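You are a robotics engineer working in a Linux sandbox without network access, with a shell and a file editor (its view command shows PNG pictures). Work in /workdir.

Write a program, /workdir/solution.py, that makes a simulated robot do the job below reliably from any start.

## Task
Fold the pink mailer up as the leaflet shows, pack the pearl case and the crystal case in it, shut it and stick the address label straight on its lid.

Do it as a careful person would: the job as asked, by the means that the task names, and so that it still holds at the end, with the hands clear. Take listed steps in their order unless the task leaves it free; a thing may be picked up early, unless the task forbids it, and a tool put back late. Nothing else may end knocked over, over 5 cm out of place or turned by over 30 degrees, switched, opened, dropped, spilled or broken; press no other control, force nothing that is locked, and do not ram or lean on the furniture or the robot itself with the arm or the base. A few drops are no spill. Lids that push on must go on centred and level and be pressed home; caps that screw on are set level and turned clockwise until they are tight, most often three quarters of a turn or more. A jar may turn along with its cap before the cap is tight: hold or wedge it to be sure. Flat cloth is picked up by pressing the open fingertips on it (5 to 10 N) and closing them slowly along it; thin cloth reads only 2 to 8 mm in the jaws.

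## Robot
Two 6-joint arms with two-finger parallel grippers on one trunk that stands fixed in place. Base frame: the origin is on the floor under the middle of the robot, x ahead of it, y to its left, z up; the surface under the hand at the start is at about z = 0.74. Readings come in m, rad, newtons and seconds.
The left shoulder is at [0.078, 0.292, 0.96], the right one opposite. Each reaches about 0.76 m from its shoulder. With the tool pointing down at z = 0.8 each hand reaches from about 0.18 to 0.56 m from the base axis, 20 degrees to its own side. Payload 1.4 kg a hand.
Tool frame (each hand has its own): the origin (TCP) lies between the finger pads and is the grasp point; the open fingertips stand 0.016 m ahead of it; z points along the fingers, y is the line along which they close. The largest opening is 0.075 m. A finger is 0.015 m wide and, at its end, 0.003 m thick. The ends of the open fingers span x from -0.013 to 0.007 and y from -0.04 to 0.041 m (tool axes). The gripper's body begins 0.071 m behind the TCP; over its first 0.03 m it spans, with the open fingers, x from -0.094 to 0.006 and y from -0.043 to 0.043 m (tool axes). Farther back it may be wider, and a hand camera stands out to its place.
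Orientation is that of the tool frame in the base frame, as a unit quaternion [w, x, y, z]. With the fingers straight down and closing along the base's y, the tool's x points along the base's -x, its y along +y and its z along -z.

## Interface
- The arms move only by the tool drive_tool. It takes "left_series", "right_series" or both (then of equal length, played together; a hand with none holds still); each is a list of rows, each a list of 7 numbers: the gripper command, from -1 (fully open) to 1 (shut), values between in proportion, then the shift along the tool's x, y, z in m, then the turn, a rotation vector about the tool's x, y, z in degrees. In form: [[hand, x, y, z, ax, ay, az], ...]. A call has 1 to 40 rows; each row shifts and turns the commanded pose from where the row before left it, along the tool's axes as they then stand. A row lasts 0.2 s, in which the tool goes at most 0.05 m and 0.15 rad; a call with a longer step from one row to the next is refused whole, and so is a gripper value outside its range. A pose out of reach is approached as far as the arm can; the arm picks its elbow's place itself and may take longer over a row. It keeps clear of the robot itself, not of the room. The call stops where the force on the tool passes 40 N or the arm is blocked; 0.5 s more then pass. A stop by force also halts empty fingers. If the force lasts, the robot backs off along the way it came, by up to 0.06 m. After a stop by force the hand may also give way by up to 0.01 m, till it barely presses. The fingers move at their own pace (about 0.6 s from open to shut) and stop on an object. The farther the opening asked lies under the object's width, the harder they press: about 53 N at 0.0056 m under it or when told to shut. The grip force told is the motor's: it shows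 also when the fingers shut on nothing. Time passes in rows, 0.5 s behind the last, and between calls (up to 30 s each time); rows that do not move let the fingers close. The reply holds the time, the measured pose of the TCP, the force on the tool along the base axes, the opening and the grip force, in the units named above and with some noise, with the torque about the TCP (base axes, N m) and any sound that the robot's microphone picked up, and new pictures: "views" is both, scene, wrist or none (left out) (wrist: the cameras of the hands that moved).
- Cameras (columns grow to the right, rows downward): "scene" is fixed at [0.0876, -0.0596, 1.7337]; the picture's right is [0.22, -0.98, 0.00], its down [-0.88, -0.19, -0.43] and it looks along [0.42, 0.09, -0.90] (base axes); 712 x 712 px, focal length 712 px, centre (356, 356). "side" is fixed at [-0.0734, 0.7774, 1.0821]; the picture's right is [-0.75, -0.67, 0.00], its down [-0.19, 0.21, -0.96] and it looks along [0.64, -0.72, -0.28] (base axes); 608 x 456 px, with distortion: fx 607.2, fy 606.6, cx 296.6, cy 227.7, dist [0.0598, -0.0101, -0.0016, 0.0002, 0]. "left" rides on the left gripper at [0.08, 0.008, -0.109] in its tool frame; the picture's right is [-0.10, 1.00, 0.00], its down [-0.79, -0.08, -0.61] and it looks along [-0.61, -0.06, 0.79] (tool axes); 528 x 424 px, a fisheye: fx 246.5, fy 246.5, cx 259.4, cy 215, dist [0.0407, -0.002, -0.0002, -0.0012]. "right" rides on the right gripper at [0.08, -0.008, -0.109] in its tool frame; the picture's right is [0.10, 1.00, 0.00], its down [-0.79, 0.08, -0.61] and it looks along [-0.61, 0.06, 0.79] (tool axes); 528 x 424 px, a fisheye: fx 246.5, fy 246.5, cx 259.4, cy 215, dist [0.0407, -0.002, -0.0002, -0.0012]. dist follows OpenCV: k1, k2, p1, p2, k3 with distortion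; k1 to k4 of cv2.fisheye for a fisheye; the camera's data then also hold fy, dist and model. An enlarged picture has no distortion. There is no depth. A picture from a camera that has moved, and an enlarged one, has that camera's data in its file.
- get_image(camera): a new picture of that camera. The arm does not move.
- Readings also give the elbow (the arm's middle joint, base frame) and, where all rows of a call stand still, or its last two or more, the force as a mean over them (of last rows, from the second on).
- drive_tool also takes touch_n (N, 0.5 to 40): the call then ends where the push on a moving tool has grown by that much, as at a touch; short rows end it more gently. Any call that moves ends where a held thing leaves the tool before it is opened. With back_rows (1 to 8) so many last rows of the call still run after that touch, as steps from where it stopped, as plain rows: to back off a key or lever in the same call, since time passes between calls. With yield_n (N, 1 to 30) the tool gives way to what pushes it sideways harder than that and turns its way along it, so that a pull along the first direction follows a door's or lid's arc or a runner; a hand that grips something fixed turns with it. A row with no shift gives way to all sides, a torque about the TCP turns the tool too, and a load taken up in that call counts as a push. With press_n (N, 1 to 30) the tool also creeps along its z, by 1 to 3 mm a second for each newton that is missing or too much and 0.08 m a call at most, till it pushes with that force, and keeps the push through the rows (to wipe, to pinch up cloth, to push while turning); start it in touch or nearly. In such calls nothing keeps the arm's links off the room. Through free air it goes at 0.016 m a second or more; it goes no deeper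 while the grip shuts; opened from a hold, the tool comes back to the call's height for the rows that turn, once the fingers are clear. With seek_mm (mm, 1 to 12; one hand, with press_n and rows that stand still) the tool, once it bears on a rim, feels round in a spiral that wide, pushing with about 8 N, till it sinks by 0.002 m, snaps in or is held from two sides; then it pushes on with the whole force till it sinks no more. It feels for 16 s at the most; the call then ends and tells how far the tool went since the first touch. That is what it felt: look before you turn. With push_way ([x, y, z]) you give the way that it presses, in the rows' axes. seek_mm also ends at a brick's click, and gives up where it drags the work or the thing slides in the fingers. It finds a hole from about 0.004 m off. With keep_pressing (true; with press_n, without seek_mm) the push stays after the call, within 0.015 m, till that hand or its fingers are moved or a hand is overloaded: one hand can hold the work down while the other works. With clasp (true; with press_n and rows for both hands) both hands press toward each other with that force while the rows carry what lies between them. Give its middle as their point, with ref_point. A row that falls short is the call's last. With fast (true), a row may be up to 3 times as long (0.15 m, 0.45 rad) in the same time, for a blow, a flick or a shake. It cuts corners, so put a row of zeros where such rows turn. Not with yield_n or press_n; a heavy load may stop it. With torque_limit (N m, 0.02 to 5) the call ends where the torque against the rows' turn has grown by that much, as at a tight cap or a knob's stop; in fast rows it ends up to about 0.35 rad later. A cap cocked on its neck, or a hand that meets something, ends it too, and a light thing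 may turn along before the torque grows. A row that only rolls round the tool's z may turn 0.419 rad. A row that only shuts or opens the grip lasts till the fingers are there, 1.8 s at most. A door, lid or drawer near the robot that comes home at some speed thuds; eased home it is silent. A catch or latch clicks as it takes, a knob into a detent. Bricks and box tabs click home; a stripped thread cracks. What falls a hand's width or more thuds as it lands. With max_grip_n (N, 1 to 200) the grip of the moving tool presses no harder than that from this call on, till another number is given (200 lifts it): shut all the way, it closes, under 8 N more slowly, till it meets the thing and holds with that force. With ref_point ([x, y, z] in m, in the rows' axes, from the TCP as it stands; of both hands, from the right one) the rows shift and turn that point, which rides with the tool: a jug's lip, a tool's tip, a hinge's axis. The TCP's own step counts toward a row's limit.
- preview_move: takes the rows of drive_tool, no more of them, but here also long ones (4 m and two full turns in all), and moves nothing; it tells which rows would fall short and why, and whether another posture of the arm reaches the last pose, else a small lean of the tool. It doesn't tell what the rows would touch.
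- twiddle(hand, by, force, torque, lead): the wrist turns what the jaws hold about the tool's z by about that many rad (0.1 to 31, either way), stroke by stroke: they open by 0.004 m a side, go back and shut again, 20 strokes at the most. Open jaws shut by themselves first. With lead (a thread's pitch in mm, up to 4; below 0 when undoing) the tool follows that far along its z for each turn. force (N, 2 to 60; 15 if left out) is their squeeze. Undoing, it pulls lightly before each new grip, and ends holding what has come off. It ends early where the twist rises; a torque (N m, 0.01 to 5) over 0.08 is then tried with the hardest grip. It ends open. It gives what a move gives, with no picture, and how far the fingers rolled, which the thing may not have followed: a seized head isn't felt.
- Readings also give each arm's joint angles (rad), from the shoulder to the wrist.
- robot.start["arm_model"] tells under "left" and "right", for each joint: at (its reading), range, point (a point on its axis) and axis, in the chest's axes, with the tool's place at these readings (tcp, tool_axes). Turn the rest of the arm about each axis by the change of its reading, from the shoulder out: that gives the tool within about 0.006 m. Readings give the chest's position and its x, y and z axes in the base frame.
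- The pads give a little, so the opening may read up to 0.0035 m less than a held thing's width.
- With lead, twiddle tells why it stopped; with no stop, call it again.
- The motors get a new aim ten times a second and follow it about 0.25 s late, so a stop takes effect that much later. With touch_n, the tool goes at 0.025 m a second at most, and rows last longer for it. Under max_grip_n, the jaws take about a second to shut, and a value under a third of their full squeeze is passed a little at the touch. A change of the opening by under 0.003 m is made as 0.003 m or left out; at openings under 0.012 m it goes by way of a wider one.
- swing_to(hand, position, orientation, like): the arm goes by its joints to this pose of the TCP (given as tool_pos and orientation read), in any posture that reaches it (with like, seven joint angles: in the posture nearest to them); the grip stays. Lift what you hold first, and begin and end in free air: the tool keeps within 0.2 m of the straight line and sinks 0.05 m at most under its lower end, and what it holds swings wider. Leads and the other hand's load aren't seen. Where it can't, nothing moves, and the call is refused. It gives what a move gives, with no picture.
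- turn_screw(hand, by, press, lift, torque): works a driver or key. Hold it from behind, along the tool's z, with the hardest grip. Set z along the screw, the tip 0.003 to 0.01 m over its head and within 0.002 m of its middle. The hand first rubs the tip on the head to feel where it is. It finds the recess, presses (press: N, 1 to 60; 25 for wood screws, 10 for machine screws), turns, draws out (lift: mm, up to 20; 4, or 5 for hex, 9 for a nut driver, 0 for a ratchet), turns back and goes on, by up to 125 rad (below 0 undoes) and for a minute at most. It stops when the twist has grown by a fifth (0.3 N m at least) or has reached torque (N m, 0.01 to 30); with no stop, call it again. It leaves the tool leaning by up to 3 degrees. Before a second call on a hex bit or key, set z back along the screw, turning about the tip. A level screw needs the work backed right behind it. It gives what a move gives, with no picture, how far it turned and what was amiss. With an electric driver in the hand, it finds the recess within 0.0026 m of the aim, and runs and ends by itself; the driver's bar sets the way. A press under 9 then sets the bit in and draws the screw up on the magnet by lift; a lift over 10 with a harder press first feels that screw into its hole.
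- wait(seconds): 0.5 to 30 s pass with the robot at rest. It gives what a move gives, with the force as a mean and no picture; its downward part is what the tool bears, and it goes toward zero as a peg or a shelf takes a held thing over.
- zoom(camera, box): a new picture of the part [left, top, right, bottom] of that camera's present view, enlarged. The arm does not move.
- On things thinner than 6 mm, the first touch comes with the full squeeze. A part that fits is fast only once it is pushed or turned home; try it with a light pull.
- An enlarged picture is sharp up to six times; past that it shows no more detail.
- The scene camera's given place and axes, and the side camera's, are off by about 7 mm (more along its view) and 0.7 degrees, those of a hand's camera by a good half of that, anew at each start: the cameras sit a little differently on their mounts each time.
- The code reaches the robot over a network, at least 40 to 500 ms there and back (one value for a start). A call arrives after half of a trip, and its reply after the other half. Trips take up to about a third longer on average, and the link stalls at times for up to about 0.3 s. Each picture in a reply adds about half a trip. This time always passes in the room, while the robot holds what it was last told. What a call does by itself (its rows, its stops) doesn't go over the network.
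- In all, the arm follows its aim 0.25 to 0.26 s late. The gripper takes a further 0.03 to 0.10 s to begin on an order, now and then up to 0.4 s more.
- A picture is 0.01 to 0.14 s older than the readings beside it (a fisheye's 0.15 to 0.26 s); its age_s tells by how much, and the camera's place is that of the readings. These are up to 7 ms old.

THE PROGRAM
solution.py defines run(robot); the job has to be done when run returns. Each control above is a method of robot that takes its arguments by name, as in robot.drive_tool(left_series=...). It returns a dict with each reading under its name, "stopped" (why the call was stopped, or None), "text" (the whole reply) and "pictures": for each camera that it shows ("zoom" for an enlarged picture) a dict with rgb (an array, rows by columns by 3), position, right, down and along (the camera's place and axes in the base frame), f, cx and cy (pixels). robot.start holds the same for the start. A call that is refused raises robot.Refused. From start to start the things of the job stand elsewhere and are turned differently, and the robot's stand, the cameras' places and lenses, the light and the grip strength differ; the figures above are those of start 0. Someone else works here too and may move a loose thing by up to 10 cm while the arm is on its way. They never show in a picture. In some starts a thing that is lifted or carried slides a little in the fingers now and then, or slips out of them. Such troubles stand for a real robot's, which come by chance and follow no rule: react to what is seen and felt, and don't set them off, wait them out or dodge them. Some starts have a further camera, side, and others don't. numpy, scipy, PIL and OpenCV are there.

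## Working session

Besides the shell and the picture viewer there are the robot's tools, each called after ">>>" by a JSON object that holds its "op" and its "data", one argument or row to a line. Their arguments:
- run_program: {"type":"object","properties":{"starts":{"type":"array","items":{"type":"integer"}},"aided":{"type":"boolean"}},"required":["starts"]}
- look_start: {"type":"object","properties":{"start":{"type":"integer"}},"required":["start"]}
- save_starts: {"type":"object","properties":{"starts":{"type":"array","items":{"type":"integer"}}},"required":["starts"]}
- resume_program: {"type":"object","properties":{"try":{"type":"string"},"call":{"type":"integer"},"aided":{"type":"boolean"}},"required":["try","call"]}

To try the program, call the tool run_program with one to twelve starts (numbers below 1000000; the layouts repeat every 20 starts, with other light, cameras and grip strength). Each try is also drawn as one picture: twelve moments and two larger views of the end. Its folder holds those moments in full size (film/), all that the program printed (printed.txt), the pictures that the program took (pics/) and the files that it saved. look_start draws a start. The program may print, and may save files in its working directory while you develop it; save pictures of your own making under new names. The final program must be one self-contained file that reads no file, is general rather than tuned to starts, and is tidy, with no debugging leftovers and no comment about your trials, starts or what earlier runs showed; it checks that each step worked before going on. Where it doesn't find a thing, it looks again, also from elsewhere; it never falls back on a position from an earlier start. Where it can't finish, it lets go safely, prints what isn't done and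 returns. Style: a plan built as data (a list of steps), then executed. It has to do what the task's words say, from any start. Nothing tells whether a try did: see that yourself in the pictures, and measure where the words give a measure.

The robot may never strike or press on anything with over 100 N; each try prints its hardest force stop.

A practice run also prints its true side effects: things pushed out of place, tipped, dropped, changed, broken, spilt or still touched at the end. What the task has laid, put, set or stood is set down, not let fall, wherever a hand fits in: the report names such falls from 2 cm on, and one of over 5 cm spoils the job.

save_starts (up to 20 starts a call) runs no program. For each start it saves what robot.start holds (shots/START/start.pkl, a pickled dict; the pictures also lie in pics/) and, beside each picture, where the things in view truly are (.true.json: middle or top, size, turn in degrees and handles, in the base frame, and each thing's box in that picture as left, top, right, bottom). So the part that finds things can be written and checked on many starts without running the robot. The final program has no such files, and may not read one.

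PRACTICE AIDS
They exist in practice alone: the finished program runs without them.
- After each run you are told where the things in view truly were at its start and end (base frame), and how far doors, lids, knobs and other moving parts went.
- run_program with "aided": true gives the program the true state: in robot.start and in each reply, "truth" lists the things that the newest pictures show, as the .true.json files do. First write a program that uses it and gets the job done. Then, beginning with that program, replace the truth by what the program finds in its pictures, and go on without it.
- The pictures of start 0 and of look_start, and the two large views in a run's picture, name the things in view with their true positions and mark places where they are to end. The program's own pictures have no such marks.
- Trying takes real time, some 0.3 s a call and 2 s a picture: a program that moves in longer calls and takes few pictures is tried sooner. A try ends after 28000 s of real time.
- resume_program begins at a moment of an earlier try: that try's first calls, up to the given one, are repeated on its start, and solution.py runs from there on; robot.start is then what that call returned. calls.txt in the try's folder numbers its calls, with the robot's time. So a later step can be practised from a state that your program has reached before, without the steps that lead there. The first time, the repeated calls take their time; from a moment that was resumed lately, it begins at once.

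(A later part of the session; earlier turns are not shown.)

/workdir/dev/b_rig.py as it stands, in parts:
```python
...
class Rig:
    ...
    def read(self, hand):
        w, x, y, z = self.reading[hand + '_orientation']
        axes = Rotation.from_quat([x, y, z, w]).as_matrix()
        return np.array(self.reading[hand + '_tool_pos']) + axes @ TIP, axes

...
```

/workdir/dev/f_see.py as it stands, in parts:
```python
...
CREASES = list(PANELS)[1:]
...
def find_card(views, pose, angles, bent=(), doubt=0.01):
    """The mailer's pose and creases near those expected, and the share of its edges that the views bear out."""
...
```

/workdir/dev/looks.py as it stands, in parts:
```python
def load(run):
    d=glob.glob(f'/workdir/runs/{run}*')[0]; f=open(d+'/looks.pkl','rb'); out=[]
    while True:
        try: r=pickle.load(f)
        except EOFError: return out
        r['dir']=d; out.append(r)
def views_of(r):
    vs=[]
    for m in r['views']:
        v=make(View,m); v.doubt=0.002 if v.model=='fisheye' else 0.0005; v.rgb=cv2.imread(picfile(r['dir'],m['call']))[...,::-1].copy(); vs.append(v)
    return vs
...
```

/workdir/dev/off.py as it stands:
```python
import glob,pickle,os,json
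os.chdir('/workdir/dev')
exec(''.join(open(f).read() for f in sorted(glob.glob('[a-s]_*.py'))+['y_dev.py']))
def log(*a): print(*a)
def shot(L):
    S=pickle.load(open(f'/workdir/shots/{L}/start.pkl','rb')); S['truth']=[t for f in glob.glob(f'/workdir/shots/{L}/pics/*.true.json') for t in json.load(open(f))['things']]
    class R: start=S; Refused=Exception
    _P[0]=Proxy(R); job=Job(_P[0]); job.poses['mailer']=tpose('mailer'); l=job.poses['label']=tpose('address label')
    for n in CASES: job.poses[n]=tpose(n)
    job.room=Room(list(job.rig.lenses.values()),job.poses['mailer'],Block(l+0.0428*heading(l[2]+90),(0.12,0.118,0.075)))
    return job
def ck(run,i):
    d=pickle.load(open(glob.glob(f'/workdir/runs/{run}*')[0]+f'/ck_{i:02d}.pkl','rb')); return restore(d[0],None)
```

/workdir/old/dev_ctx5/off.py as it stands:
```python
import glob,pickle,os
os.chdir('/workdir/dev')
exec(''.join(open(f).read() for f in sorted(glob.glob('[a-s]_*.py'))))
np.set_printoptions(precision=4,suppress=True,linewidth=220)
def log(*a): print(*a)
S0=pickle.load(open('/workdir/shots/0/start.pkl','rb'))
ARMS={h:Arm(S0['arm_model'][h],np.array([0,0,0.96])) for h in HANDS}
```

```bash
cd /workdir/dev && W=230 ./seg 080_start38 752 845 | cut -c1-190 | sed 's/\]  */] /'; W=230 ./seg 080_start38 925 940 | cut -c1-190
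```

```text
[756] look 373,3,-91 d3,1,0 e-2,0,0.3 q0.84 lw=94/91 lt=90/83 li=90/96 rt=90/83 ri=90/96
[756] === step 19 fold the tuck flap cpu 107
[758] gL 0.9,-0.3,0.0 q0.85
[760] . l L -93,0,58 e 0,0,-0 F 0.4,0.3,0.4 g12  | box 0,2,1 -0 t0 
[761] . l L -95,-5,46 e -2,-5,-8 F -0.2,3.1,20.9 g13  | box 0,2,1 -0 t0 
[763] gR -3.2,4.6,0.0 q0.72
[767] . r L -95,-5,46 e -2,-5,-7 F -1.2,2.6,20.7 g13 | R 25,56,165 e 0,1,0 F 1.0,-0.2,-0.6 g36  | box 0,1,1 -0 t0 
[768] . r L -95,-5,46 e -2,-5,-7 F -0.7,3.0,21.0 g13 | R 25,55,165 e 0,0,0 F -0.4,-0.6,0.4 g1  | box 0,1,1 -0 t0 l=-3 tk=2
[769] . r L -95,-5,46 e -2,-5,-7 F -3.3,3.7,22.0 g13 | R 25,101,141 e -0,1,-2 F 3.5,-1.4,2.1 g1  | box 0,2,2 1 t0 b=85 l=-30 tk=111
[771] . r L -95,-5,46 e -2,-5,-7 F -2.0,3.3,21.8 g13 | R 125,37,184 e 0,0,-0 F -0.7,0.6,1.1 g24  | box 0,2,1 1 t0 b=89 lt=85 l=-15 tk=65
[773] . l L -133,-0,114 e 1,-0,-2 F 0.0,-0.3,-1.0 g12  | box 0,1,1 1 t0 
[778] look 373,3,-90 d-0,-0,0 e-1,0,-0.4 q0.79 l=-9 tk=53/65 lt=90/84 li=90/96 rt=90/83 ri=90/96
[778] === step 20 shut the lid cpu 108
[780] gL 1.4,-0.5,0.0 q0.85
[784] . l L -93,0,60 e 1,0,1 F -0.1,-1.6,0.4 g12  | box 0,1,1 0 t0 
[785] . l L -95,-5,47 e -2,-5,-6 F 0.5,1.8,18.4 g13  | box 0,1,1 0 t0 
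[787] gR -2.3,-0.4,0.0 q0.73
[788] . r L -95,-4,47 e -2,-4,-6 F 0.5,2.0,19.2 g13 | R 24,56,142 e -1,18,5 F -0.8,3.4,7.6 g75  | box 0,1,1 0 t0 l=-28 tk=91
[789] . r L -95,-4,47 e -2,-4,-6 F 0.2,2.2,17.6 g13 | R 26,-39,119 e 1,-3,1 F 0.4,-1.5,-1.0 g75  | box 0,1,1 0 t0 l=-12 tk=112
[790] . r L -95,-5,47 e -2,-5,-6 F -0.5,1.6,18.2 g13 | R 27,-30,110 e 2,-3,-1 F 1.1,-1.7,-0.1 g57  | box 0,1,1 0 t0 l=-16 tk=95
[791] . r L -95,-5,47 e -2,-5,-6 F 0.9,2.5,20.1 g13 | R 25,-8,96 e -0,6,0 F -0.3,1.1,-0.6 g35  | box 0,1,1 0 t0 tk=75
[792] . r L -95,-5,47 e -2,-5,-6 F 0.1,2.1,18.5 g13 | R 24,-16,82 e -1,6,1 F -0.8,1.0,-0.1 g35  | box 0,1,1 0 t0 
[793] . r L -95,-5,47 e -2,-5,-6 F -0.3,2.9,19.1 g13 | R 25,-20,76 e -0,6,2 F -0.1,0.5,-0.8 g35  | box 0,1,1 0 t0 
[794] . r L -95,-5,47 e -2,-5,-6 F -0.0,2.3,18.4 g13 | R 25,-24,64 e -0,5,1 F 0.3,1.8,0.1 g35  | box 0,1,1 0 t0 
[795] . r L -95,-5,47 e -2,-5,-6 F 0.2,2.7,18.7 g13 | R 27,-35,67 e 2,-3,-2 F 1.3,0.1,-0.3 g35  | box 0,1,1 0 t0 
[796] . r L -95,-5,47 e -2,-5,-6 F -0.0,2.7,19.0 g13 | R 26,-60,66 e 1,-2,-3 F -0.3,0.5,0.8 g72  | box 0,1,1 0 t0 
[797] . r L -95,-5,47 e -2,-5,-6 F 0.7,2.6,19.8 g13 | R 26,-68,54 e 1,-2,-1 F 0.2,-0.5,0.8 g75  | box 0,1,1 0 t0 
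[798] . r L -95,-5,47 e -2,-5,-6 F -1.7,2.1,18.7 g13 | R 27,-69,52 e 2,-3,-3 F 0.5,-0.3,0.8 g75  | box 0,1,1 0 t0 
[799] . r L -95,-5,47 e -2,-5,-6 F 0.4,2.4,19.5 g13 | R 30,-73,49 e 5,-7,-7 F -0.4,-1.0,0.3 g75  | box 0,1,1 0 t0 
[800] . r L -95,-5,47 e -2,-5,-6 F 0.1,1.3,18.2 g13 | R 25,-65,123 e -0,1,-2 F -1.0,-0.2,0.0 g75  | box 0,1,1 0 t0 
[802] . l L -134,-2,116 e 0,-2,-1 F 0.4,0.5,-1.2 g12  | box 0,1,1 0 t0 
[807] look 372,3,-90 d-1,0,0 e-2,0,-0.2 q0.81 l=-9 tk=60 lt=90/84 li=90/95 rt=90/82 ri=90/97
[807] TROUBLE the lid stands at -9 degrees
[811] look 372,3,-90 d0,-0,-0 e-2,0,-0.2 q0.79 l=-7 tk=54 lt=90/84 li=90/95 rt=90/82 ri=90/97
[813] gL 1.4,-0.3,0.0 q0.81
[817] . l L -94,-1,58 e -1,-1,-1 F 0.2,0.0,-0.4 g12  | box 0,2,1 0 t0 
[818] . l L -95,-6,46 e -2,-6,-7 F -1.4,3.2,19.5 g13  | box 0,1,1 0 t0 
[820] gR -1.5,-0.8,0.0 q0.71
[821] . r L -95,-6,46 e -1,-6,-7 F -1.8,2.5,19.8 g13 | R 22,46,143 e -3,10,4 F -0.1,-0.1,5.2 g75  | box 0,1,1 0 t0 li=93 lt=87 l=-24 tk=124
[822] . r L -95,-6,46 e -1,-6,-7 F -0.4,3.9,20.1 g13 | R 26,-38,119 e 1,-3,1 F 1.0,-2.4,0.3 g75  | box 0,1,1 0 t0 l=-15 tk=106
[823] . r L -95,-6,46 e -1,-6,-7 F -1.3,3.6,20.3 g13 | R 26,-30,109 e 1,-4,-1 F -0.4,1.0,0.7 g58  | box 0,1,1 0 t0 tk=77
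[824] . r L -95,-6,46 e -1,-6,-7 F -1.4,2.9,20.9 g13 | R 24,-8,96 e -1,6,0 F -0.9,0.8,0.3 g35  | box 0,1,1 0 t0 tk=75
[825] . r L -95,-6,46 e -1,-6,-7 F -0.9,3.1,20.8 g13 | R 24,-17,83 e -1,5,1 F -0.3,0.9,-0.7 g35  | box 0,1,1 0 t0 
[826] . r L -95,-6,46 e -1,-6,-7 F -0.3,3.5,20.1 g13 | R 23,-21,75 e -2,5,2 F -0.3,-0.4,0.5 g35  | box 0,1,1 0 t0 
[827] . r L -95,-6,46 e -1,-6,-7 F -0.9,2.3,19.7 g13 | R 24,-23,64 e -1,5,1 F 0.4,0.6,0.5 g35  | box 0,1,1 0 t0 
[828] . r L -95,-6,46 e -1,-6,-7 F -0.2,2.1,20.2 g13 | R 25,-35,68 e -0,-2,-1 F 0.6,-1.5,0.0 g37  | box 0,1,1 0 t0 
[829] . r L -95,-6,46 e -1,-6,-7 F -0.3,2.5,19.9 g13 | R 27,-60,66 e 2,-1,-3 F 0.7,1.5,0.0 g72  | box 0,1,1 0 t0 
[830] . r L -95,-6,46 e -1,-6,-7 F -0.4,3.0,20.0 g13 | R 25,-67,53 e 0,-1,-2 F 0.5,-0.3,-0.1 g72  | box 0,1,1 0 t0 
[831] . r L -95,-6,46 e -1,-6,-7 F -0.9,2.1,19.4 g13 | R 26,-69,51 e 1,-3,-5 F 1.2,0.6,-0.3 g72  | box 0,1,1 0 t0 
[832] . r L -95,-6,46 e -1,-6,-7 F -0.6,2.5,19.9 g13 | R 29,-72,49 e 4,-6,-7 F -0.0,0.1,0.7 g72  | box 0,1,1 0 t0 
[833] . r L -95,-6,46 e -1,-6,-7 F -0.4,2.9,20.3 g13 | R 23,-66,123 e -2,-0,-2 F 0.5,-0.7,0.3 g72  | box 0,1,1 0 t0 
[835] . l L -134,-1,114 e -0,-1,-3 F 0.2,1.6,-0.6 g12  | box 0,1,1 0 t0 li=92
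[840] look 371,3,-90 d-1,-0,0 e-2,0,0.1 q0.80 l=-9 tk=59/75 rt=90/82 ri=90/97
[840] TROUBLE the lid stands at -9 degrees
[844] look 371,3,-90 d0,0,-0 e-2,0,0.1 q0.78 l=-7 tk=52/75 rt=90/82 ri=90/97
[925] . r L -96,-6,46 e -2,-6,-7 F -1.0,2.0,21.0 g13 | R 25,-69,53 e 0,-3,-3 F 0.3,-0.1,1.0 g75  | box 0,0,1 0 t0 
[926] . r L -96,-6,46 e -2,-6,-7 F -0.8,2.4,20.4 g13 | R 27,-72,49 e 2,-6,-6 F 0.8,-0.0,-0.3 g75  | box 0,0,1 0 t0 
[927] . r L -96,-6,46 e -2,-6,-7 F -0.1,2.5,19.8 g13 | R 23,-65,123 e -2,1,-2 F 0.6,-1.1,-0.1 g75  | box 0,0,1 0 t0 
[929] . l L -135,-1,114 e -1,-1,-2 F -0.1,0.4,-1.2 g12  | box 0,0,1 0 t0 l=-15
[934] look 368,4,-89 d-1,0,0 e-2,1,-0.1 q0.70 l=89 tk=90/77 rw=98/92 rt=90/82 ri=90/97
[934] === step 21 peel the label off its feeder cpu 120
[939] at label n4 e-4,2,0.1 q0.90
[939] pinch Pinch(hand='right', side=1, tilt=35, roll=0)
```

```bash
cd /workdir/dev && sed -n 1,215p f_see.py; cat looks.py
```

```text
# ---------------------------------------------------------------- colours

WOOD = np.array([0.105, 0.087])


class Colours:
    """What each pixel of a view looks like, with the camera's colour cast taken out."""

    def __init__(self, rgb):
        red, green, blue = np.moveaxis(cv2.GaussianBlur(rgb.astype(np.float32), (0, 0), 0.8), -1, 0)
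        self.light = (red + green + blue) / 3
        tint = np.stack([red - green, green - blue], -1) / (3 * self.light + 15)[..., None]
        table = (np.abs(tint - WOOD) < 0.04).all(-1) & (self.light > 40)
        if table.mean() > 0.02:
            tint -= np.median(tint[table], 0) - WOOD
        self.red, self.yellow = tint[..., 0], tint[..., 1]
        self.wood = ramp(self.red, 0.05, 0.08) * ramp(self.yellow, 0.035, 0.065) * ramp(self.light, 15, 35)
        self.pink = ramp(self.red, 0.045, 0.075) * (1 - ramp(self.yellow, 0.025, 0.06)) * ramp(self.light, 18, 35)
        self.ground = np.minimum(self.wood + self.pink, 1)
        self.anything = np.ones_like(self.ground)
        self.usual = np.median(self.light[table]) if table.any() else 100.0
        self.look = np.stack([np.log(self.light + 12), 4 * self.red, 6 * self.yellow], -1)

    @cached_property
    def white(self):
        return ramp(self.light / self.usual, 1.15, 1.4) * (1 - ramp(np.hypot(self.red, self.yellow), 0.04, 0.07))

    @cached_property
    def dark(self):
        return (1 - ramp(self.light / self.usual, 0.9, 1.2)) * (1 - ramp(np.hypot(self.red, self.yellow), 0.05, 0.08))

    @cached_property
    def blue(self):
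        return ramp(-self.yellow, 0.04, 0.09) * (1 - ramp(self.red, 0.0, 0.04))

    @cached_property
    def green(self):
        return ramp(-self.red, 0.04, 0.1) * ramp(self.yellow, -0.01, 0.03)


def ramp(values, low, high):
    return np.clip((values - low) / (high - low), 0, 1).astype(np.float32)


# ---------------------------------------------------------------- fitting models to edges

Edges = namedtuple('Edges', 'points along inward part')
OF_CARD, OF_BLOCK, OF_LABEL = ('pink', 'anything'), ('anything', 'ground'), ('white', 'anything')   # what lies inside and outside an edge


def border(outline, step, margin=1.5):
    """Points along a flat polygon's sides, with the directions along them and into it."""
    outline = np.array(outline, float)
    hand = np.sign(cv2.contourArea(outline.astype(np.float32), True))
    rows = []
    for a, b in zip(outline, np.roll(outline, -1, 0)):
        length, way = np.linalg.norm(b - a), np.r_[unit(b - a), 0]
        count = int((length - 2 * margin) / step + 0.7)
        rows += [(np.r_[a, 0] + way * (length / 2 + step * (i - (count - 1) / 2)), way, hand * np.cross(UP, way)) for i in range(count)]
    return [np.array(column) for column in zip(*rows)]


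def steps_across(view, edges, offsets, kind):
    """How plain a step of colour there is at each offset (px) outward of edge points, and how the offset grows as they move."""
    pixels = view.project(edges.points)
    moves = np.stack([view.project(edges.points + 1e-4 * axis) - pixels for axis in np.eye(3)], 1) / 1e-4
    tangent, inward = (np.einsum('nk,nkj->nj', way, moves) for way in (edges.along, edges.inward))
    normal = unit(np.c_[-tangent[:, 1], tangent[:, 0]])
    normal = normal[:, None] * -np.sign((inward * normal).sum(1))[:, None, None]
    lines, colours = pixels[:, None] + offsets[:, None] * normal, view.colours
    merit = np.linalg.norm(view.sample(colours.look, lines - 1.3 * normal) - view.sample(colours.look, lines + 1.3 * normal), axis=-1) / 0.12
    for name, side in zip(kind, (-2.3, 2.3)):
        merit *= view.sample(getattr(colours, name), lines + side * normal)
    return merit * view.inside(pixels, 8)[:, None], (moves * normal).sum(-1)


def support(views, edges, kind=OF_CARD, slack=0.0008):
    """For each edge point that no arm hides, between 0 and 1, how well its view bears it out."""
    shares = [np.zeros(0)]
    for view, seen in zip(views, edges):
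        if len(seen.part):
            merit, _ = steps_across(view, seen, np.linspace(-1, 1, 3) * slack * view.scale(seen.points), kind)
            pixels = view.project(seen.points[:, None] + seen.inward[:, None] * [[0.003], [-0.003]])
            free = view.sample(view.colours.white if kind == OF_LABEL else view.colours.ground, pixels).max(1) > 0.5
            shares.append(ramp(merit.max(1), 0.6, 2)[free])
    return np.concatenate(shares)


def vote(views, edges, motions, changes, kind=OF_CARD):
    """Of these small changes of the state, the one that lays most edge points on steps of colour."""
    votes = np.zeros(len(changes))
    for view, seen in zip(views, edges):
        if len(seen.part):
            stride = max(1.0, 0.001 * view.scale(seen.points))
            merit, slope = steps_across(view, seen, np.arange(-24, 25) * stride, kind)
            offsets = np.einsum('nk,njk->nj', slope, motions(seen)[:, :changes.shape[1]]) @ changes.T / stride
            merit = cv2.blur(ramp(merit, 0.6, 2), (3, 1))
            votes += np.take_along_axis(merit, np.clip(offsets.round().astype(int) + 24, 0, 48), 1).sum(0)
    return changes[np.argmax(votes)] * votes.any()


def refine(views, edges, motions, spread, state, expected, reach, kind=OF_CARD):
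    """One step that brings edges nearer to where the views show them; each view may be a little off by itself.

    `motions(edges)` tells how their points move with each value of the state.
    """
    rows, misses = [np.zeros((0, len(state) + 3 * len(views)))], [np.zeros(0)]
    for i, (view, seen) in enumerate(zip(views, edges)):
        if len(seen.part):
            scale, line = view.scale(seen.points), np.linspace(-1, 1, 21)
            merit, slope = steps_across(view, seen, line * (reach * scale + 1), kind)
            miss, good = peaks(np.sqrt(merit) * (1 - 0.4 * line ** 2), line * (reach * scale + 1))
            own = np.zeros((len(miss), 3 * len(views)))
            own[:, 3 * i:3 * i + 3] = slope * view.doubt
            noise = np.hypot(0.6, scale * max(0.0005, reach / 4))
            rows.append(np.c_[np.einsum('nk,njk->nj', slope, motions(seen)) * spread, own][good] / noise)
            misses.append(miss[good] / noise)
    pull = np.r_[(expected - state) / spread, np.zeros(3 * len(views))]
    change, _ = robust_step(np.vstack(rows), np.concatenate(misses), 1.0, 4 * np.eye(len(pull)), 4 * pull)
    return state + change[:len(state)] * spread


NUDGES = np.mgrid[-7:8, -7:8, -4:5].reshape(3, -1).T * [0.002, 0.002, 1.0]


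def turned_about(points, pivot, axis):
    """How points move per degree of a turn."""
    return np.radians(np.cross(axis, points - pivot))


def sliding(points, pose):
    """How the points of a thing on the table move with its x, y and turn."""
    return np.stack(np.broadcast_arrays(X, Y, turned_about(points, placed(pose)[0], UP)), 1)


# ---------------------------------------------------------------- the folded mailer in pictures

CREASES = list(PANELS)[1:]


def carriers(name):
    """The creases that a panel turns with."""
    return [] if name == 'base' else carriers(PANELS[name][0]) + [name]


CARRIED = np.array([[crease in carriers(name) for crease in CREASES] for name in PANELS])
CONVEX = [ConvexHull(outline).equations for *_, outline in PANELS.values()]


def trace_panels():
    """The borders of all panels and slots on the flat blank (mm), and for each point the crease that it lies on, or -1."""
    parts = [(i, border(outline, 4.0)) for i, (*_, outline) in enumerate(PANELS.values())]
    parts += [(0, (points, along, -inward)) for points, along, inward in (border(1000 * slot, 4.0) for slot in SLOTS)]
    rim = Edges(*(np.vstack([part[k] for _, part in parts]) for k in range(3)), np.concatenate([[i] * len(part[0]) for i, part in parts]))
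    creases = np.full(len(rim.part), -1)
    for i, (name, (parent, point, way, outline)) in list(enumerate(PANELS.items()))[1:]:
        across = np.array([-way[1], way[0]])
        ends = [at for at in outline if abs((np.array(at) - point) @ way) < 0.5] @ across
        on = (np.abs((rim.points[:, :2] - point) @ way) < 0.5) & (np.abs(rim.points[:, :2] @ across - ends.mean()) < np.ptp(ends) / 2)
        creases[on & np.isin(rim.part, [i, list(PANELS).index(parent)])] = i - 1
    return rim, creases


RIM, ON_CREASE = trace_panels()


def folded(state):
    """Each panel's turn and shift (mm) in the base frame, for a state: the mailer's pose and then its creases' angles."""
    origin, axes = placed(state[:3])
    turns, shifts = map(np.array, zip(*fold(dict(zip(CREASES, state[3:]))).values()))
    return axes @ turns, shifts @ axes.T + 1000 * origin


def unhidden(view, turns, shifts, points, own=-1):
    """Which points (mm) no panel but their own hides from the view."""
    local = (np.vstack([points, 1000 * view.position]) - shifts[:, None]) @ turns
    share = (PIVOT - local[:, :-1, 2]) / (local[:, -1:, 2] - local[:, :-1, 2] + 1e-9)
    hits = local[:, :-1, :2] + share[..., None] * (local[:, -1:, :2] - local[:, :-1, :2])
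    return np.all([(share[i] < 0) | (share[i] > 1) | (own == i) | ((hits[i] @ sides[:, :2].T + sides[:, 2]).max(1) > 0.5)
                   for i, sides in enumerate(CONVEX)], 0)


def card_edges(views, state, panels=None):
    """For each view, the borders of those faces of the panels that it can see."""
    turns, shifts = folded(state)
    plain = np.r_[np.abs(state[3:]), 90][ON_CREASE] > 35
    rim = Edges(*(column[plain if panels is None else plain & panels[RIM.part]] for column in RIM))
    points, along, inward = (np.einsum('nij,nj->ni', turns[rim.part], column) for column in rim[:3])
    normal = turns[rim.part, :, 2]
    points += shifts[rim.part] + PIVOT * normal
    edges = []
    for view in views:
        eye = 1000 * view.position
        facing = (unit(eye - points) * normal).sum(1)
        face = points + PIVOT * np.sign(facing)[:, None] * normal
        free = (np.abs(facing) > 0.12) & (face[:, 2] > 1000 * TABLE - 1) & ((face - eye) @ view.axes[:, 2] > 20)
        free &= unhidden(view, turns, shifts, face + 2 * inward, rim.part)
        edges.append(Edges(face[free] / 1000, along[free], inward[free], rim.part[free]))
    return edges


def card_motions(state):
    turns, shifts = folded(state)
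    pivots = np.array([turns[i] @ (*PANELS[name][1], PIVOT) + shifts[i] for i, name in enumerate(CREASES, 1)]) / 1000
    axes = np.array([turns[i] @ np.cross((*PANELS[name][2], 0), UP) for i, name in enumerate(CREASES, 1)])
    return lambda edges: np.concatenate([sliding(edges.points, state[:3]),
                                         turned_about(edges.points[:, None], pivots, axes) * CARRIED[edges.part, :, None]], 1)


def cover_score(views, points):
    """How well sets of points fall on pink rather than on the table."""
    total = 0
    for view in views:
def load(run):
    d=glob.glob(f'/workdir/runs/{run}*')[0]; f=open(d+'/looks.pkl','rb'); out=[]
    while True:
        try: r=pickle.load(f)
        except EOFError: return out
        r['dir']=d; out.append(r)
def views_of(r):
    vs=[]
    for m in r['views']:
        v=make(View,m); v.doubt=0.002 if v.model=='fisheye' else 0.0005; v.rgb=cv2.imread(picfile(r['dir'],m['call']))[...,::-1].copy(); vs.append(v)
    return vs
def tile(ims,cols,size=None,name='m'):
    if size: ims=[cv2.resize(i,None,fx=size/i.shape[1],fy=size/i.shape[1],interpolation=cv2.INTER_AREA) for i in ims]
    W=max(i.shape[1] for i in ims); rows=[]
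    for k in range(0,len(ims),cols):
        r=ims[k:k+cols]; R=np.zeros((max(i.shape[0] for i in r),W*cols,3),np.uint8)
        for j,i in enumerate(r): R[:i.shape[0],j*W:j*W+i.shape[1]]=i
        rows.append(R)
    cv2.imwrite(f'/workdir/view/{name}.png',np.vstack(rows)[...,::-1])
_PF={}
def picfile(d,call):
    if d not in _PF:
        calls=[int(l.split()[0]) for l in open(d+'/calls.txt') if l.split()[-1] in('get_image','zoom')]
        fs=sorted((f for f in glob.glob(d+'/pics/*.png') if not os.path.basename(f).startswith('000')),key=lambda f:int(os.path.basename(f).split('_')[0]))
        _PF[d]=dict(zip(calls[::-1],fs[::-1]))
    return _PF[d][call]
def draw(vs,edges,kind=OF_CARD):
    ims=[]
    for v,e in zip(vs,edges):
        im=v.rgb.copy()
        if len(e.part):
            p=v.project(e.points); m,_=steps_across(v,e,np.linspace(-1,1,3)*0.0008*v.scale(e.points),kind)
            for q,g in zip(p,m.max(1)): cv2.circle(im,tuple(((q-0.5)*4).astype(int).tolist()),4,(0,255,0) if g>1.2 else (0,0,255),-1,cv2.LINE_AA,2)
        ims.append(im)
    return ims
```

```bash
cd /workdir/dev && sed -n 215,399p f_see.py
```

```text
    for view in views:
        colours = view.colours
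        total = total + view.sample(cv2.blur(0.5 * colours.pink - colours.wood, (3, 3)), view.project(points))
    return total / len(views)


def place_card(views, state, doubtful):
    """The pose near the given one at which the card, folded as it is, covers the pink best."""
    turns, shifts = folded(np.r_[0, 0, 0, state[3:]])
    part, flat = RIM.part[::5], (RIM.points + 2.5 * RIM.inward + PIVOT * UP)[::5]
    points = (np.einsum('nij,nj->ni', turns[part], flat) + shifts[part]) / 1000 - TABLE * UP
    weights = np.where(doubtful[part], 0.25, 1.0)
    pose, steps = state[:3], np.mgrid[-2:3, -2:3, -2:3].reshape(3, -1).T
    for size in (0.03, 0.02, 0.012, 0.007, 0.004, 0.002):
        poses = pose + steps * size * np.array([1, 1, 400])
        pose = poses[np.argmax(cover_score(views, in_room(poses, points)) @ weights / weights.sum()
                               - np.abs(poses - state[:3]) @ [0.15, 0.15, 0.0004])]
    return pose


def pink_middle(views, pose, angles):
    """The pose that puts the card's middle where the views agree on most pink."""
    points = card_points(angles)
    spots = summits(density(views, 'pink', np.median(points[:, 2]), 0.15), 1)
    return pose + np.r_[spots[0] - in_room(pose, points).mean(0)[:2], 0] if len(spots) else pose


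def search_crease(views, state, k, inertia):
    """The angle of one crease that the edges of its panels bear out best; the present one has this many points' start."""
    def merit(angle):
        trial = np.r_[state[:3 + k], angle, state[4 + k:]]
        borne = (support(views, card_edges(views, trial, CARRIED[:, k]), slack=0.0015) - 0.55).sum()
        return borne - min(abs(angle - state[3 + k]), 10) / 10 * inertia

    return max([state[3 + k], *(np.arange(-10, 100, 2.5) if CREASES[k] in ('back', 'lid') else range(0, 151, 5))], key=merit)


def snapped(angles):
    """The angles with those of a locked side wall, and of what it holds, made exact."""
    angles = dict(angles)
    for side in HANDS:
        if angles[f'{side} outer'] > 85 and abs(angles[f'{side} top'] - 90) < 16 and abs(angles[f'{side} inner'] - 90) < 16:
            angles.update({f'{side} {name}': 89.7 for name in ('outer', 'top', 'inner', 'front ear', 'back ear')})
    return angles


def find_card(views, pose, angles, bent=(), doubt=0.01):
    """The mailer's pose and creases near those expected, and the share of its edges that the views bear out."""
    state = np.r_[pose, [angles[name] for name in CREASES]]
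    changed = np.isin(CREASES, list(bent))
    doubtful = CARRIED[:, changed].any(1)

    def settle(state, reaches, panels=None):
        loose = changed | (np.abs(state[3:]) > 4)
        spread, expected = np.r_[doubt, doubt, 500 * doubt, np.where(changed, 8, np.where(loose, 4, 0.7))], state * np.r_[1, 1, 1, loose]
        for reach in reaches:
            state = refine(views, card_edges(views, state, panels), card_motions(state), spread, state, expected, reach)
        return state

    def start_from(pose):
        trial = np.r_[pose, state[3:]]
        trial[:3] += vote(views, card_edges(views, trial, ~doubtful), card_motions(trial), NUDGES)
        return settle(trial, (0.003, 0.002), ~doubtful)

    state = max([start_from(pose), start_from(place_card(views, state, doubtful))],
                key=lambda trial: (support(views, card_edges(views, trial, ~doubtful)) - 0.3).sum())
    for k in range(len(CREASES)):
        shares = support(views, card_edges(views, state, np.arange(len(PANELS)) == k + 1))
        if changed[k] or len(shares) > 15 and shares.mean() < 0.5:
            state[3 + k] = search_crease(views, state, k, 2 if changed[k] else 12)
    state = settle(state, (0.003, 0.002, 0.0012, 0.0012))
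    shares = support(views, card_edges(views, state))
    return state[:3], snapped(zip(CREASES, state[3:])), shares.sum() / (len(shares) + 40)


# ---------------------------------------------------------------- the cases and the label in pictures

CASES = {'pearl case': (0.070, 0.042, 0.016), 'crystal case': (0.056, 0.046, 0.016)}
HUES = {'pearl case': 'blue', 'crystal case': 'green'}
LABEL = (0.06, 0.08)
FEEDER = (0.12, 0.118, 0.075)
FEEDER_BEHIND = 0.0428      # from the label's middle to the feeder's, along the label's y
LABEL_RIM = border(np.array([(-500, -500), (500, -500), (500, 500), (-500, 500)]) * LABEL, 3.0)


def block_edges(views, pose, size, foot=0.0):
    """For each view, the outline of an upright block against what is behind it."""
    (origin, axes), half, edges = placed(pose), np.array(size) / 2, []
    middle = origin + (foot + half[2]) * UP
    for view in views:
        eye, rows = (view.position - middle) @ axes, []
        for (along, a, b), i, j in product(permutations(range(3)), (-1, 1), (-1, 1)):
            if i * eye[a] > half[a] and j * eye[b] <= half[b]:
                ways = axes.T[[along, a, b]]
                rows += [(middle + [t, i * half[a], j * half[b]] @ ways, ways[0], -j * ways[2], 0)
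                         for t in np.arange(0.004 - half[along], half[along] - 0.003, 0.003)]
        edges.append(Edges(*map(np.array, zip(*rows))))
    return edges


def label_edges(views, pose, height):
    points, along, inward = LABEL_RIM
    axes = placed(pose)[1]
    return [Edges(in_room(pose, points / 1000 + height * UP), along @ axes.T, inward @ axes.T, np.zeros(len(points), int))] * len(views)


def feeder_pose(label):
    return label + FEEDER_BEHIND * heading(label[2] + 90)


def borne_out(views, edges, kind, slack=0.0008):
    shares = support(views, edges, kind, slack)
    return shares.sum() / (len(shares) + 15)


def fit_outline(views, outline, kind, pose):
    """The pose near the given one at which `outline(pose)` fits the views, and the share of it that they bear out."""
    def motions(edges):
        return sliding(edges.points, pose)

    pose = pose + vote(views, outline(pose), motions, NUDGES * [1, 1, 2.5], kind)
    for reach in (0.003, 0.002, 0.001):
        pose = refine(views, outline(pose), motions, np.array([0.01, 0.01, 8]), pose, pose, reach, kind)
    return pose, borne_out(views, outline(pose), kind)


def seeming_shift(view, edges, kind, pivot):
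    """How far aside from where they are expected one view shows these edges, at the pivot, and the share that it then bears out."""
    def shifted(state):
        return [edges._replace(points=pivot + (edges.points - pivot) @ rot(np.radians(state[[4, 5, 2]])).T + state[[0, 1, 3]])]

    def motions(seen):
        about_x, about_y, about_z = (turned_about(seen.points, pivot, axis) for axis in np.eye(3))
        return np.stack(np.broadcast_arrays(X, Y, about_z, UP, about_x, about_y), 1)

    def fit(state):
        for reach in (0.004, 0.003, 0.002, 0.0012):
            state = refine([view], shifted(state), motions, np.array([0.003, 0.003, 1.0, 0.0004, 0.5, 0.5]), state, 0 * state, reach, kind)
        return np.r_[state[:2], 0], borne_out([view], shifted(state), kind)

    view.doubt = 0.0
    fits = fit(np.zeros(6)), fit(np.r_[vote([view], [edges], motions, NUDGES, kind), 0, 0, 0])
    return max(fits, key=lambda one: one[1] - 5 * np.linalg.norm(one[0]))


def density(views, hue, height, width):
    """A map of how much of a colour the views show round each place at this height."""
    cells = 2 * int(width / CELL / 2) + 1
    return sum(cv2.blur(view.from_above(getattr(view.colours, hue), height), (cells, cells)) for view in views)


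def summits(chart, count):
    """The highest places of a map that lie apart from each other."""
    tops = (chart >= cv2.dilate(chart, np.ones((13, 13), np.uint8))) & (chart > 0.15 * chart.max() + 0.02)
    return GRID[tops][np.argsort(-chart[tops])[:count], :2]


def case_edges(views, name, pose, card):
    """For each view, as much of a case's outline as the card in this state leaves to be seen."""
    outlines, panels = block_edges(views, pose, CASES[name], CARD / 2), folded(card)
    shown = [unhidden(view, *panels, 1000 * edges.points, 0) for view, edges in zip(views, outlines)]
    return [Edges(*(column[free] for column in edges)) for edges, free in zip(outlines, shown)]


def find_case(views, name, card):
    """Where a case lies, and how well the views bear that out."""
    hue = sum((1 if case == name else -1) * density(views, HUES[case], 0.011, 0.05) for case in CASES)
    spots = summits(hue * ramp(density(views, 'ground', 0, 0.15), 0.3, 1), 3)
    fits = [fit_outline(views, lambda pose: case_edges(views, name, pose, card), OF_BLOCK, np.r_[spot, angle])
            for spot in spots for angle in range(0, 180, 20)]
    return max(fits, key=lambda fit: fit[1], default=(None, 0))


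def fit_label(views, pose, height=FEEDER[2]):
    return fit_outline(views, lambda pose: label_edges(views, pose, height), OF_LABEL, pose)


def find_label(views):
    """Where the label lies on its feeder, and how well the views bear both out."""
    spots = summits(density(views, 'white', FEEDER[2], 0.06) * density(views, 'dark', FEEDER[2], 0.15), 5)
    fits = [fit_label(views, np.r_[spot, angle]) for spot in spots for angle in range(0, 180, 20)]
    rated = [(pose + spin * UP, share, borne_out(views, block_edges(views, feeder_pose(pose + spin * UP), FEEDER), OF_BLOCK, 0.002))
             for pose, share in fits for spin in (0, 180) if share > 0.4]
    pose, share, feeder = max(rated, key=lambda fit: fit[1] + fit[2], default=(None, 0, 0))
    return pose, min(share, feeder + 0.2)
```

```bash
cd /workdir/dev && cat > t19.py <<'EOF'
from off import *
exec(open('looks.py').read())
import sys
for run in sys.argv[1:]:
    R=[r for r in load(run) if r['kind']=='look']; prev=None
    for r in R:
        if r['bent'] and prev is not None and r['step']>=19:
            vs=views_of(r); bent=r['bent']; before=dict(r['angles']); before.update({k:prev[k] for k in bent})
            raised=[n for n in CREASES if n in bent or abs(before[n])>4]
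            t=time.time(); a=find_card(vs,r['pose'],r['angles'],bent); b=find_card(vs,r['pose'],before,raised); c=find_card(vs,r['pose'],before,bent)
            print(run,r['step'],vs[-1].call,'T',{k:round(r['tangles'].get(k,-99)) for k in bent},*[f"| {[round(x[1][k]) for k in ('back','lid','tuck')]} q{x[2]:.2f}" for x in(a,b,c)],f'{time.time()-t:.1f}s')
        prev=dict(r['angles']); prev.update({k:v for k,v in r['tangles'].items() if k in prev})
EOF
python3 t19.py 080_start38 080_start21 080_start37
```

```text
080_start38 19 778 T {'tuck': 65} | [87, -9, 53] q0.79 | [83, 0, 55] q0.78 | [88, -9, 52] q0.78 3.7s
080_start38 20 807 T {'lid': -99} | [88, -9, 60] q0.81 | [88, -10, 65] q0.79 | [87, -8, 59] q0.81 3.8s
080_start38 20 811 T {'lid': -99} | [87, -7, 54] q0.79 | [92, 89, 104] q0.72 | [90, -15, 78] q0.86 3.5s
080_start38 20 840 T {'lid': -99} | [88, -9, 59] q0.80 | [89, -15, 79] q0.82 | [90, -15, 78] q0.84 4.0s
080_start38 20 844 T {'lid': -99} | [87, -7, 52] q0.78 | [92, 89, 90] q0.70 | [89, -12, 69] q0.83 3.5s
080_start38 20 873 T {'lid': -99} | [87, -9, 59] q0.80 | [90, -16, 79] q0.83 | [87, -5, 48] q0.76 3.6s
080_start38 20 877 T {'lid': -99} | [87, -6, 48] q0.76 | [92, 89, 104] q0.70 | [88, -12, 68] q0.82 3.3s
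080_start38 20 903 T {'lid': -99} | [88, -9, 60] q0.80 | [90, -15, 79] q0.83 | [87, -6, 50] q0.77 3.6s
080_start38 20 907 T {'lid': -99} | [87, -7, 63] q0.78 | [91, 89, 90] q0.70 | [88, -12, 71] q0.83 3.6s
080_start38 20 934 T {'lid': -99} | [92, 89, 90] q0.70 | [90, -14, 77] q0.83 | [90, -15, 79] q0.84 4.1s
080_start21 19 704 T {'tuck': 63} | [89, -14, 64] q0.81 | [82, -1, 52] q0.74 | [89, -14, 64] q0.81 4.0s
080_start21 20 725 T {'lid': -8} | [92, -10, 65] q0.82 | [92, -11, 65] q0.81 | [91, -10, 65] q0.82 3.5s
080_start21 20 754 T {'lid': 91} | [91, 92, 83] q0.77 | [-10, -10, 65] q0.51 | [-10, -10, 65] q0.58 4.3s
080_start37 19 846 T {'tuck': -99} | [90, -12, 62] q0.78 | [85, -1, 50] q0.70 | [90, -12, 63] q0.78 4.1s
080_start37 20 875 T {'lid': -99} | [91, 93, 90] q0.78 | [-10, -10, 62] q0.50 | [-10, -10, 62] q0.55 4.5s
```

```bash
cd /workdir/dev && W=230 ./seg 080_start21 704 727 | cut -c1-190 | sed 's/\]  */] /'; W=230 ./seg 080_start28 484 520 | cut -c1-170;  W=230 ./seg 080_start37 690 712 | cut -c1-170
```

```text
[704] look 362,6,-91 d1,0,0 e-1,-0,-0.1 q0.81 l=-14 tk=64 rt=90/83 ri=90/96
[704] === step 20 shut the lid cpu 89
[706] gL -0.1,0.4,0.0 q0.72
[710] . l L -94,0,58 e -0,0,-1 F 0.0,-0.3,-1.6 g12  | box -0,1,1 0 t0 
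[711] . l L -95,0,47 e -2,0,-6 F -0.2,0.8,19.8 g13  | box -0,1,1 0 t0 lt=91
[713] gR 1.2,-1.4,0.0 q0.70
[714] . r L -95,0,47 e -1,0,-6 F 0.5,0.6,19.5 g13 | R 22,60,141 e -3,15,6 F 0.1,2.2,7.8 g75  | box -0,1,1 0 t0 l=-26
[715] !! ['stopped in row 10 (right hand): the force on the tool passed its limit at 40 N (the readings are from after the stop); the commanded pose is now the measured one']
[715] . r L -90,0,52 e 0,0,0 F -0.6,-0.6,0.6 g12 | R 23,20,136 e 0,0,0 F -1.2,2.2,0.9 g75  | box 1,1,1 0 t0 b=91 l=-4
[715] TROUBLE a hand was stopped: stopped in row 10 (right hand): the force on the tool passed its limit at 40 N (the readings are from after the stop); the commanded pose is now the measure
[725] look 359,5,-93 d-3,-1,-2 e-1,-0,0.2 q0.82 l=-10 rt=90/83 ri=90/96
[727] gL -0.7,-0.4,0.0 q0.75
[487] at cryst n4 e-3,0,0.1 q0.92
[487] pack crystal case 0.014 Grip(hand='left', body=180, lean=35, width=np.float64(46.0))
[490] gL 4.3,0.6,0.0 q0.71
[494] . l L -331,124,22 e -0,-1,-1 F -0.6,1.0,-0.9 g70  | box -1,2,1 -0 t0 rbe=90 rfe=90 ri=97 ro=90 rt=82
[495] . l L -331,124,7 e -0,-1,2 F -0.1,-0.6,0.1 g70  | box -1,2,1 -0 t0 
[496] . l L -331,124,6 e 0,-0,1 F -0.2,0.1,1.5 g45  | box -1,2,1 -0 t0 
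[497] !! ['stopped in row 5 (left hand): the held thing left the tool; the commanded pose is now the measured one']
[497] . l L -331,123,83 e 0,0,0 F -1.6,3.1,-0.9 g0  | box -1,2,1 -0 t0 
[497] TROUBLE a hand was stopped: stopped in row 5 (left hand): the held thing left the tool; the commanded pose is now the measured one
[504] look 363,-18,-93 d-0,0,-0 e-2,-1,0.0 q0.82 lt=90/85 li=90/94 rt=90/82 ri=90/97
[510] at cryst n4 e-2,1,2.4 q0.91
[510] pack crystal case 0.014 Grip(hand='left', body=0, lean=35, width=np.float64(46.0))
[513] gL -2.4,-0.4,0.0 q0.79
[517] . l L -345,123,24 e -0,0,1 F -1.6,-1.0,0.2 g68  | box -1,2,1 -0 t0 
[518] . l L -346,123,8 e -1,1,3 F 0.3,-1.1,0.4 g68  | box -1,2,1 -0 t0 
[519] . l L -346,123,7 e -1,1,2 F 0.4,-0.2,1.1 g45  | box -1,2,1 -0 t0 
[520] . l L -346,120,90 e -1,-2,-0 F 0.6,0.2,-1.6 g45  | box -1,2,1 -0 t0 
[693] at cryst n4 e-4,-4,-0.4 q0.82
[693] pack crystal case 0.014 Grip(hand='left', body=180, lean=35, width=np.float64(46.0))
[696] gL 0.8,-3.1,0.0 q0.60
[699] . l L -298,16,23 e 0,0,-0 F -0.8,0.4,-0.5 g67  | box -0,3,1 -1 t0 rbe=89 ri=96 ro=90 rt=84
[700] . l L -298,15,5 e 1,-1,-0 F 0.1,0.3,-0.8 g67  | box -0,3,1 -1 t0 
[701] . l L -298,15,4 e 1,-1,-1 F 1.4,-1.2,0.0 g0  | box -0,3,1 -1 t0 
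[701] TROUBLE the crystal case is not in the fingers
[707] look 359,97,-89 d0,-0,-0 e-3,-0,0.7 q0.76 lt=90/85 li=90/95 rt=90/84 ri=90/96
[712] at cryst n4 e-3,-3,-0.7 q0.90
[712] pack crystal case 0.014 Grip(hand='left', body=180, lean=35, width=np.float64(46.0))
```

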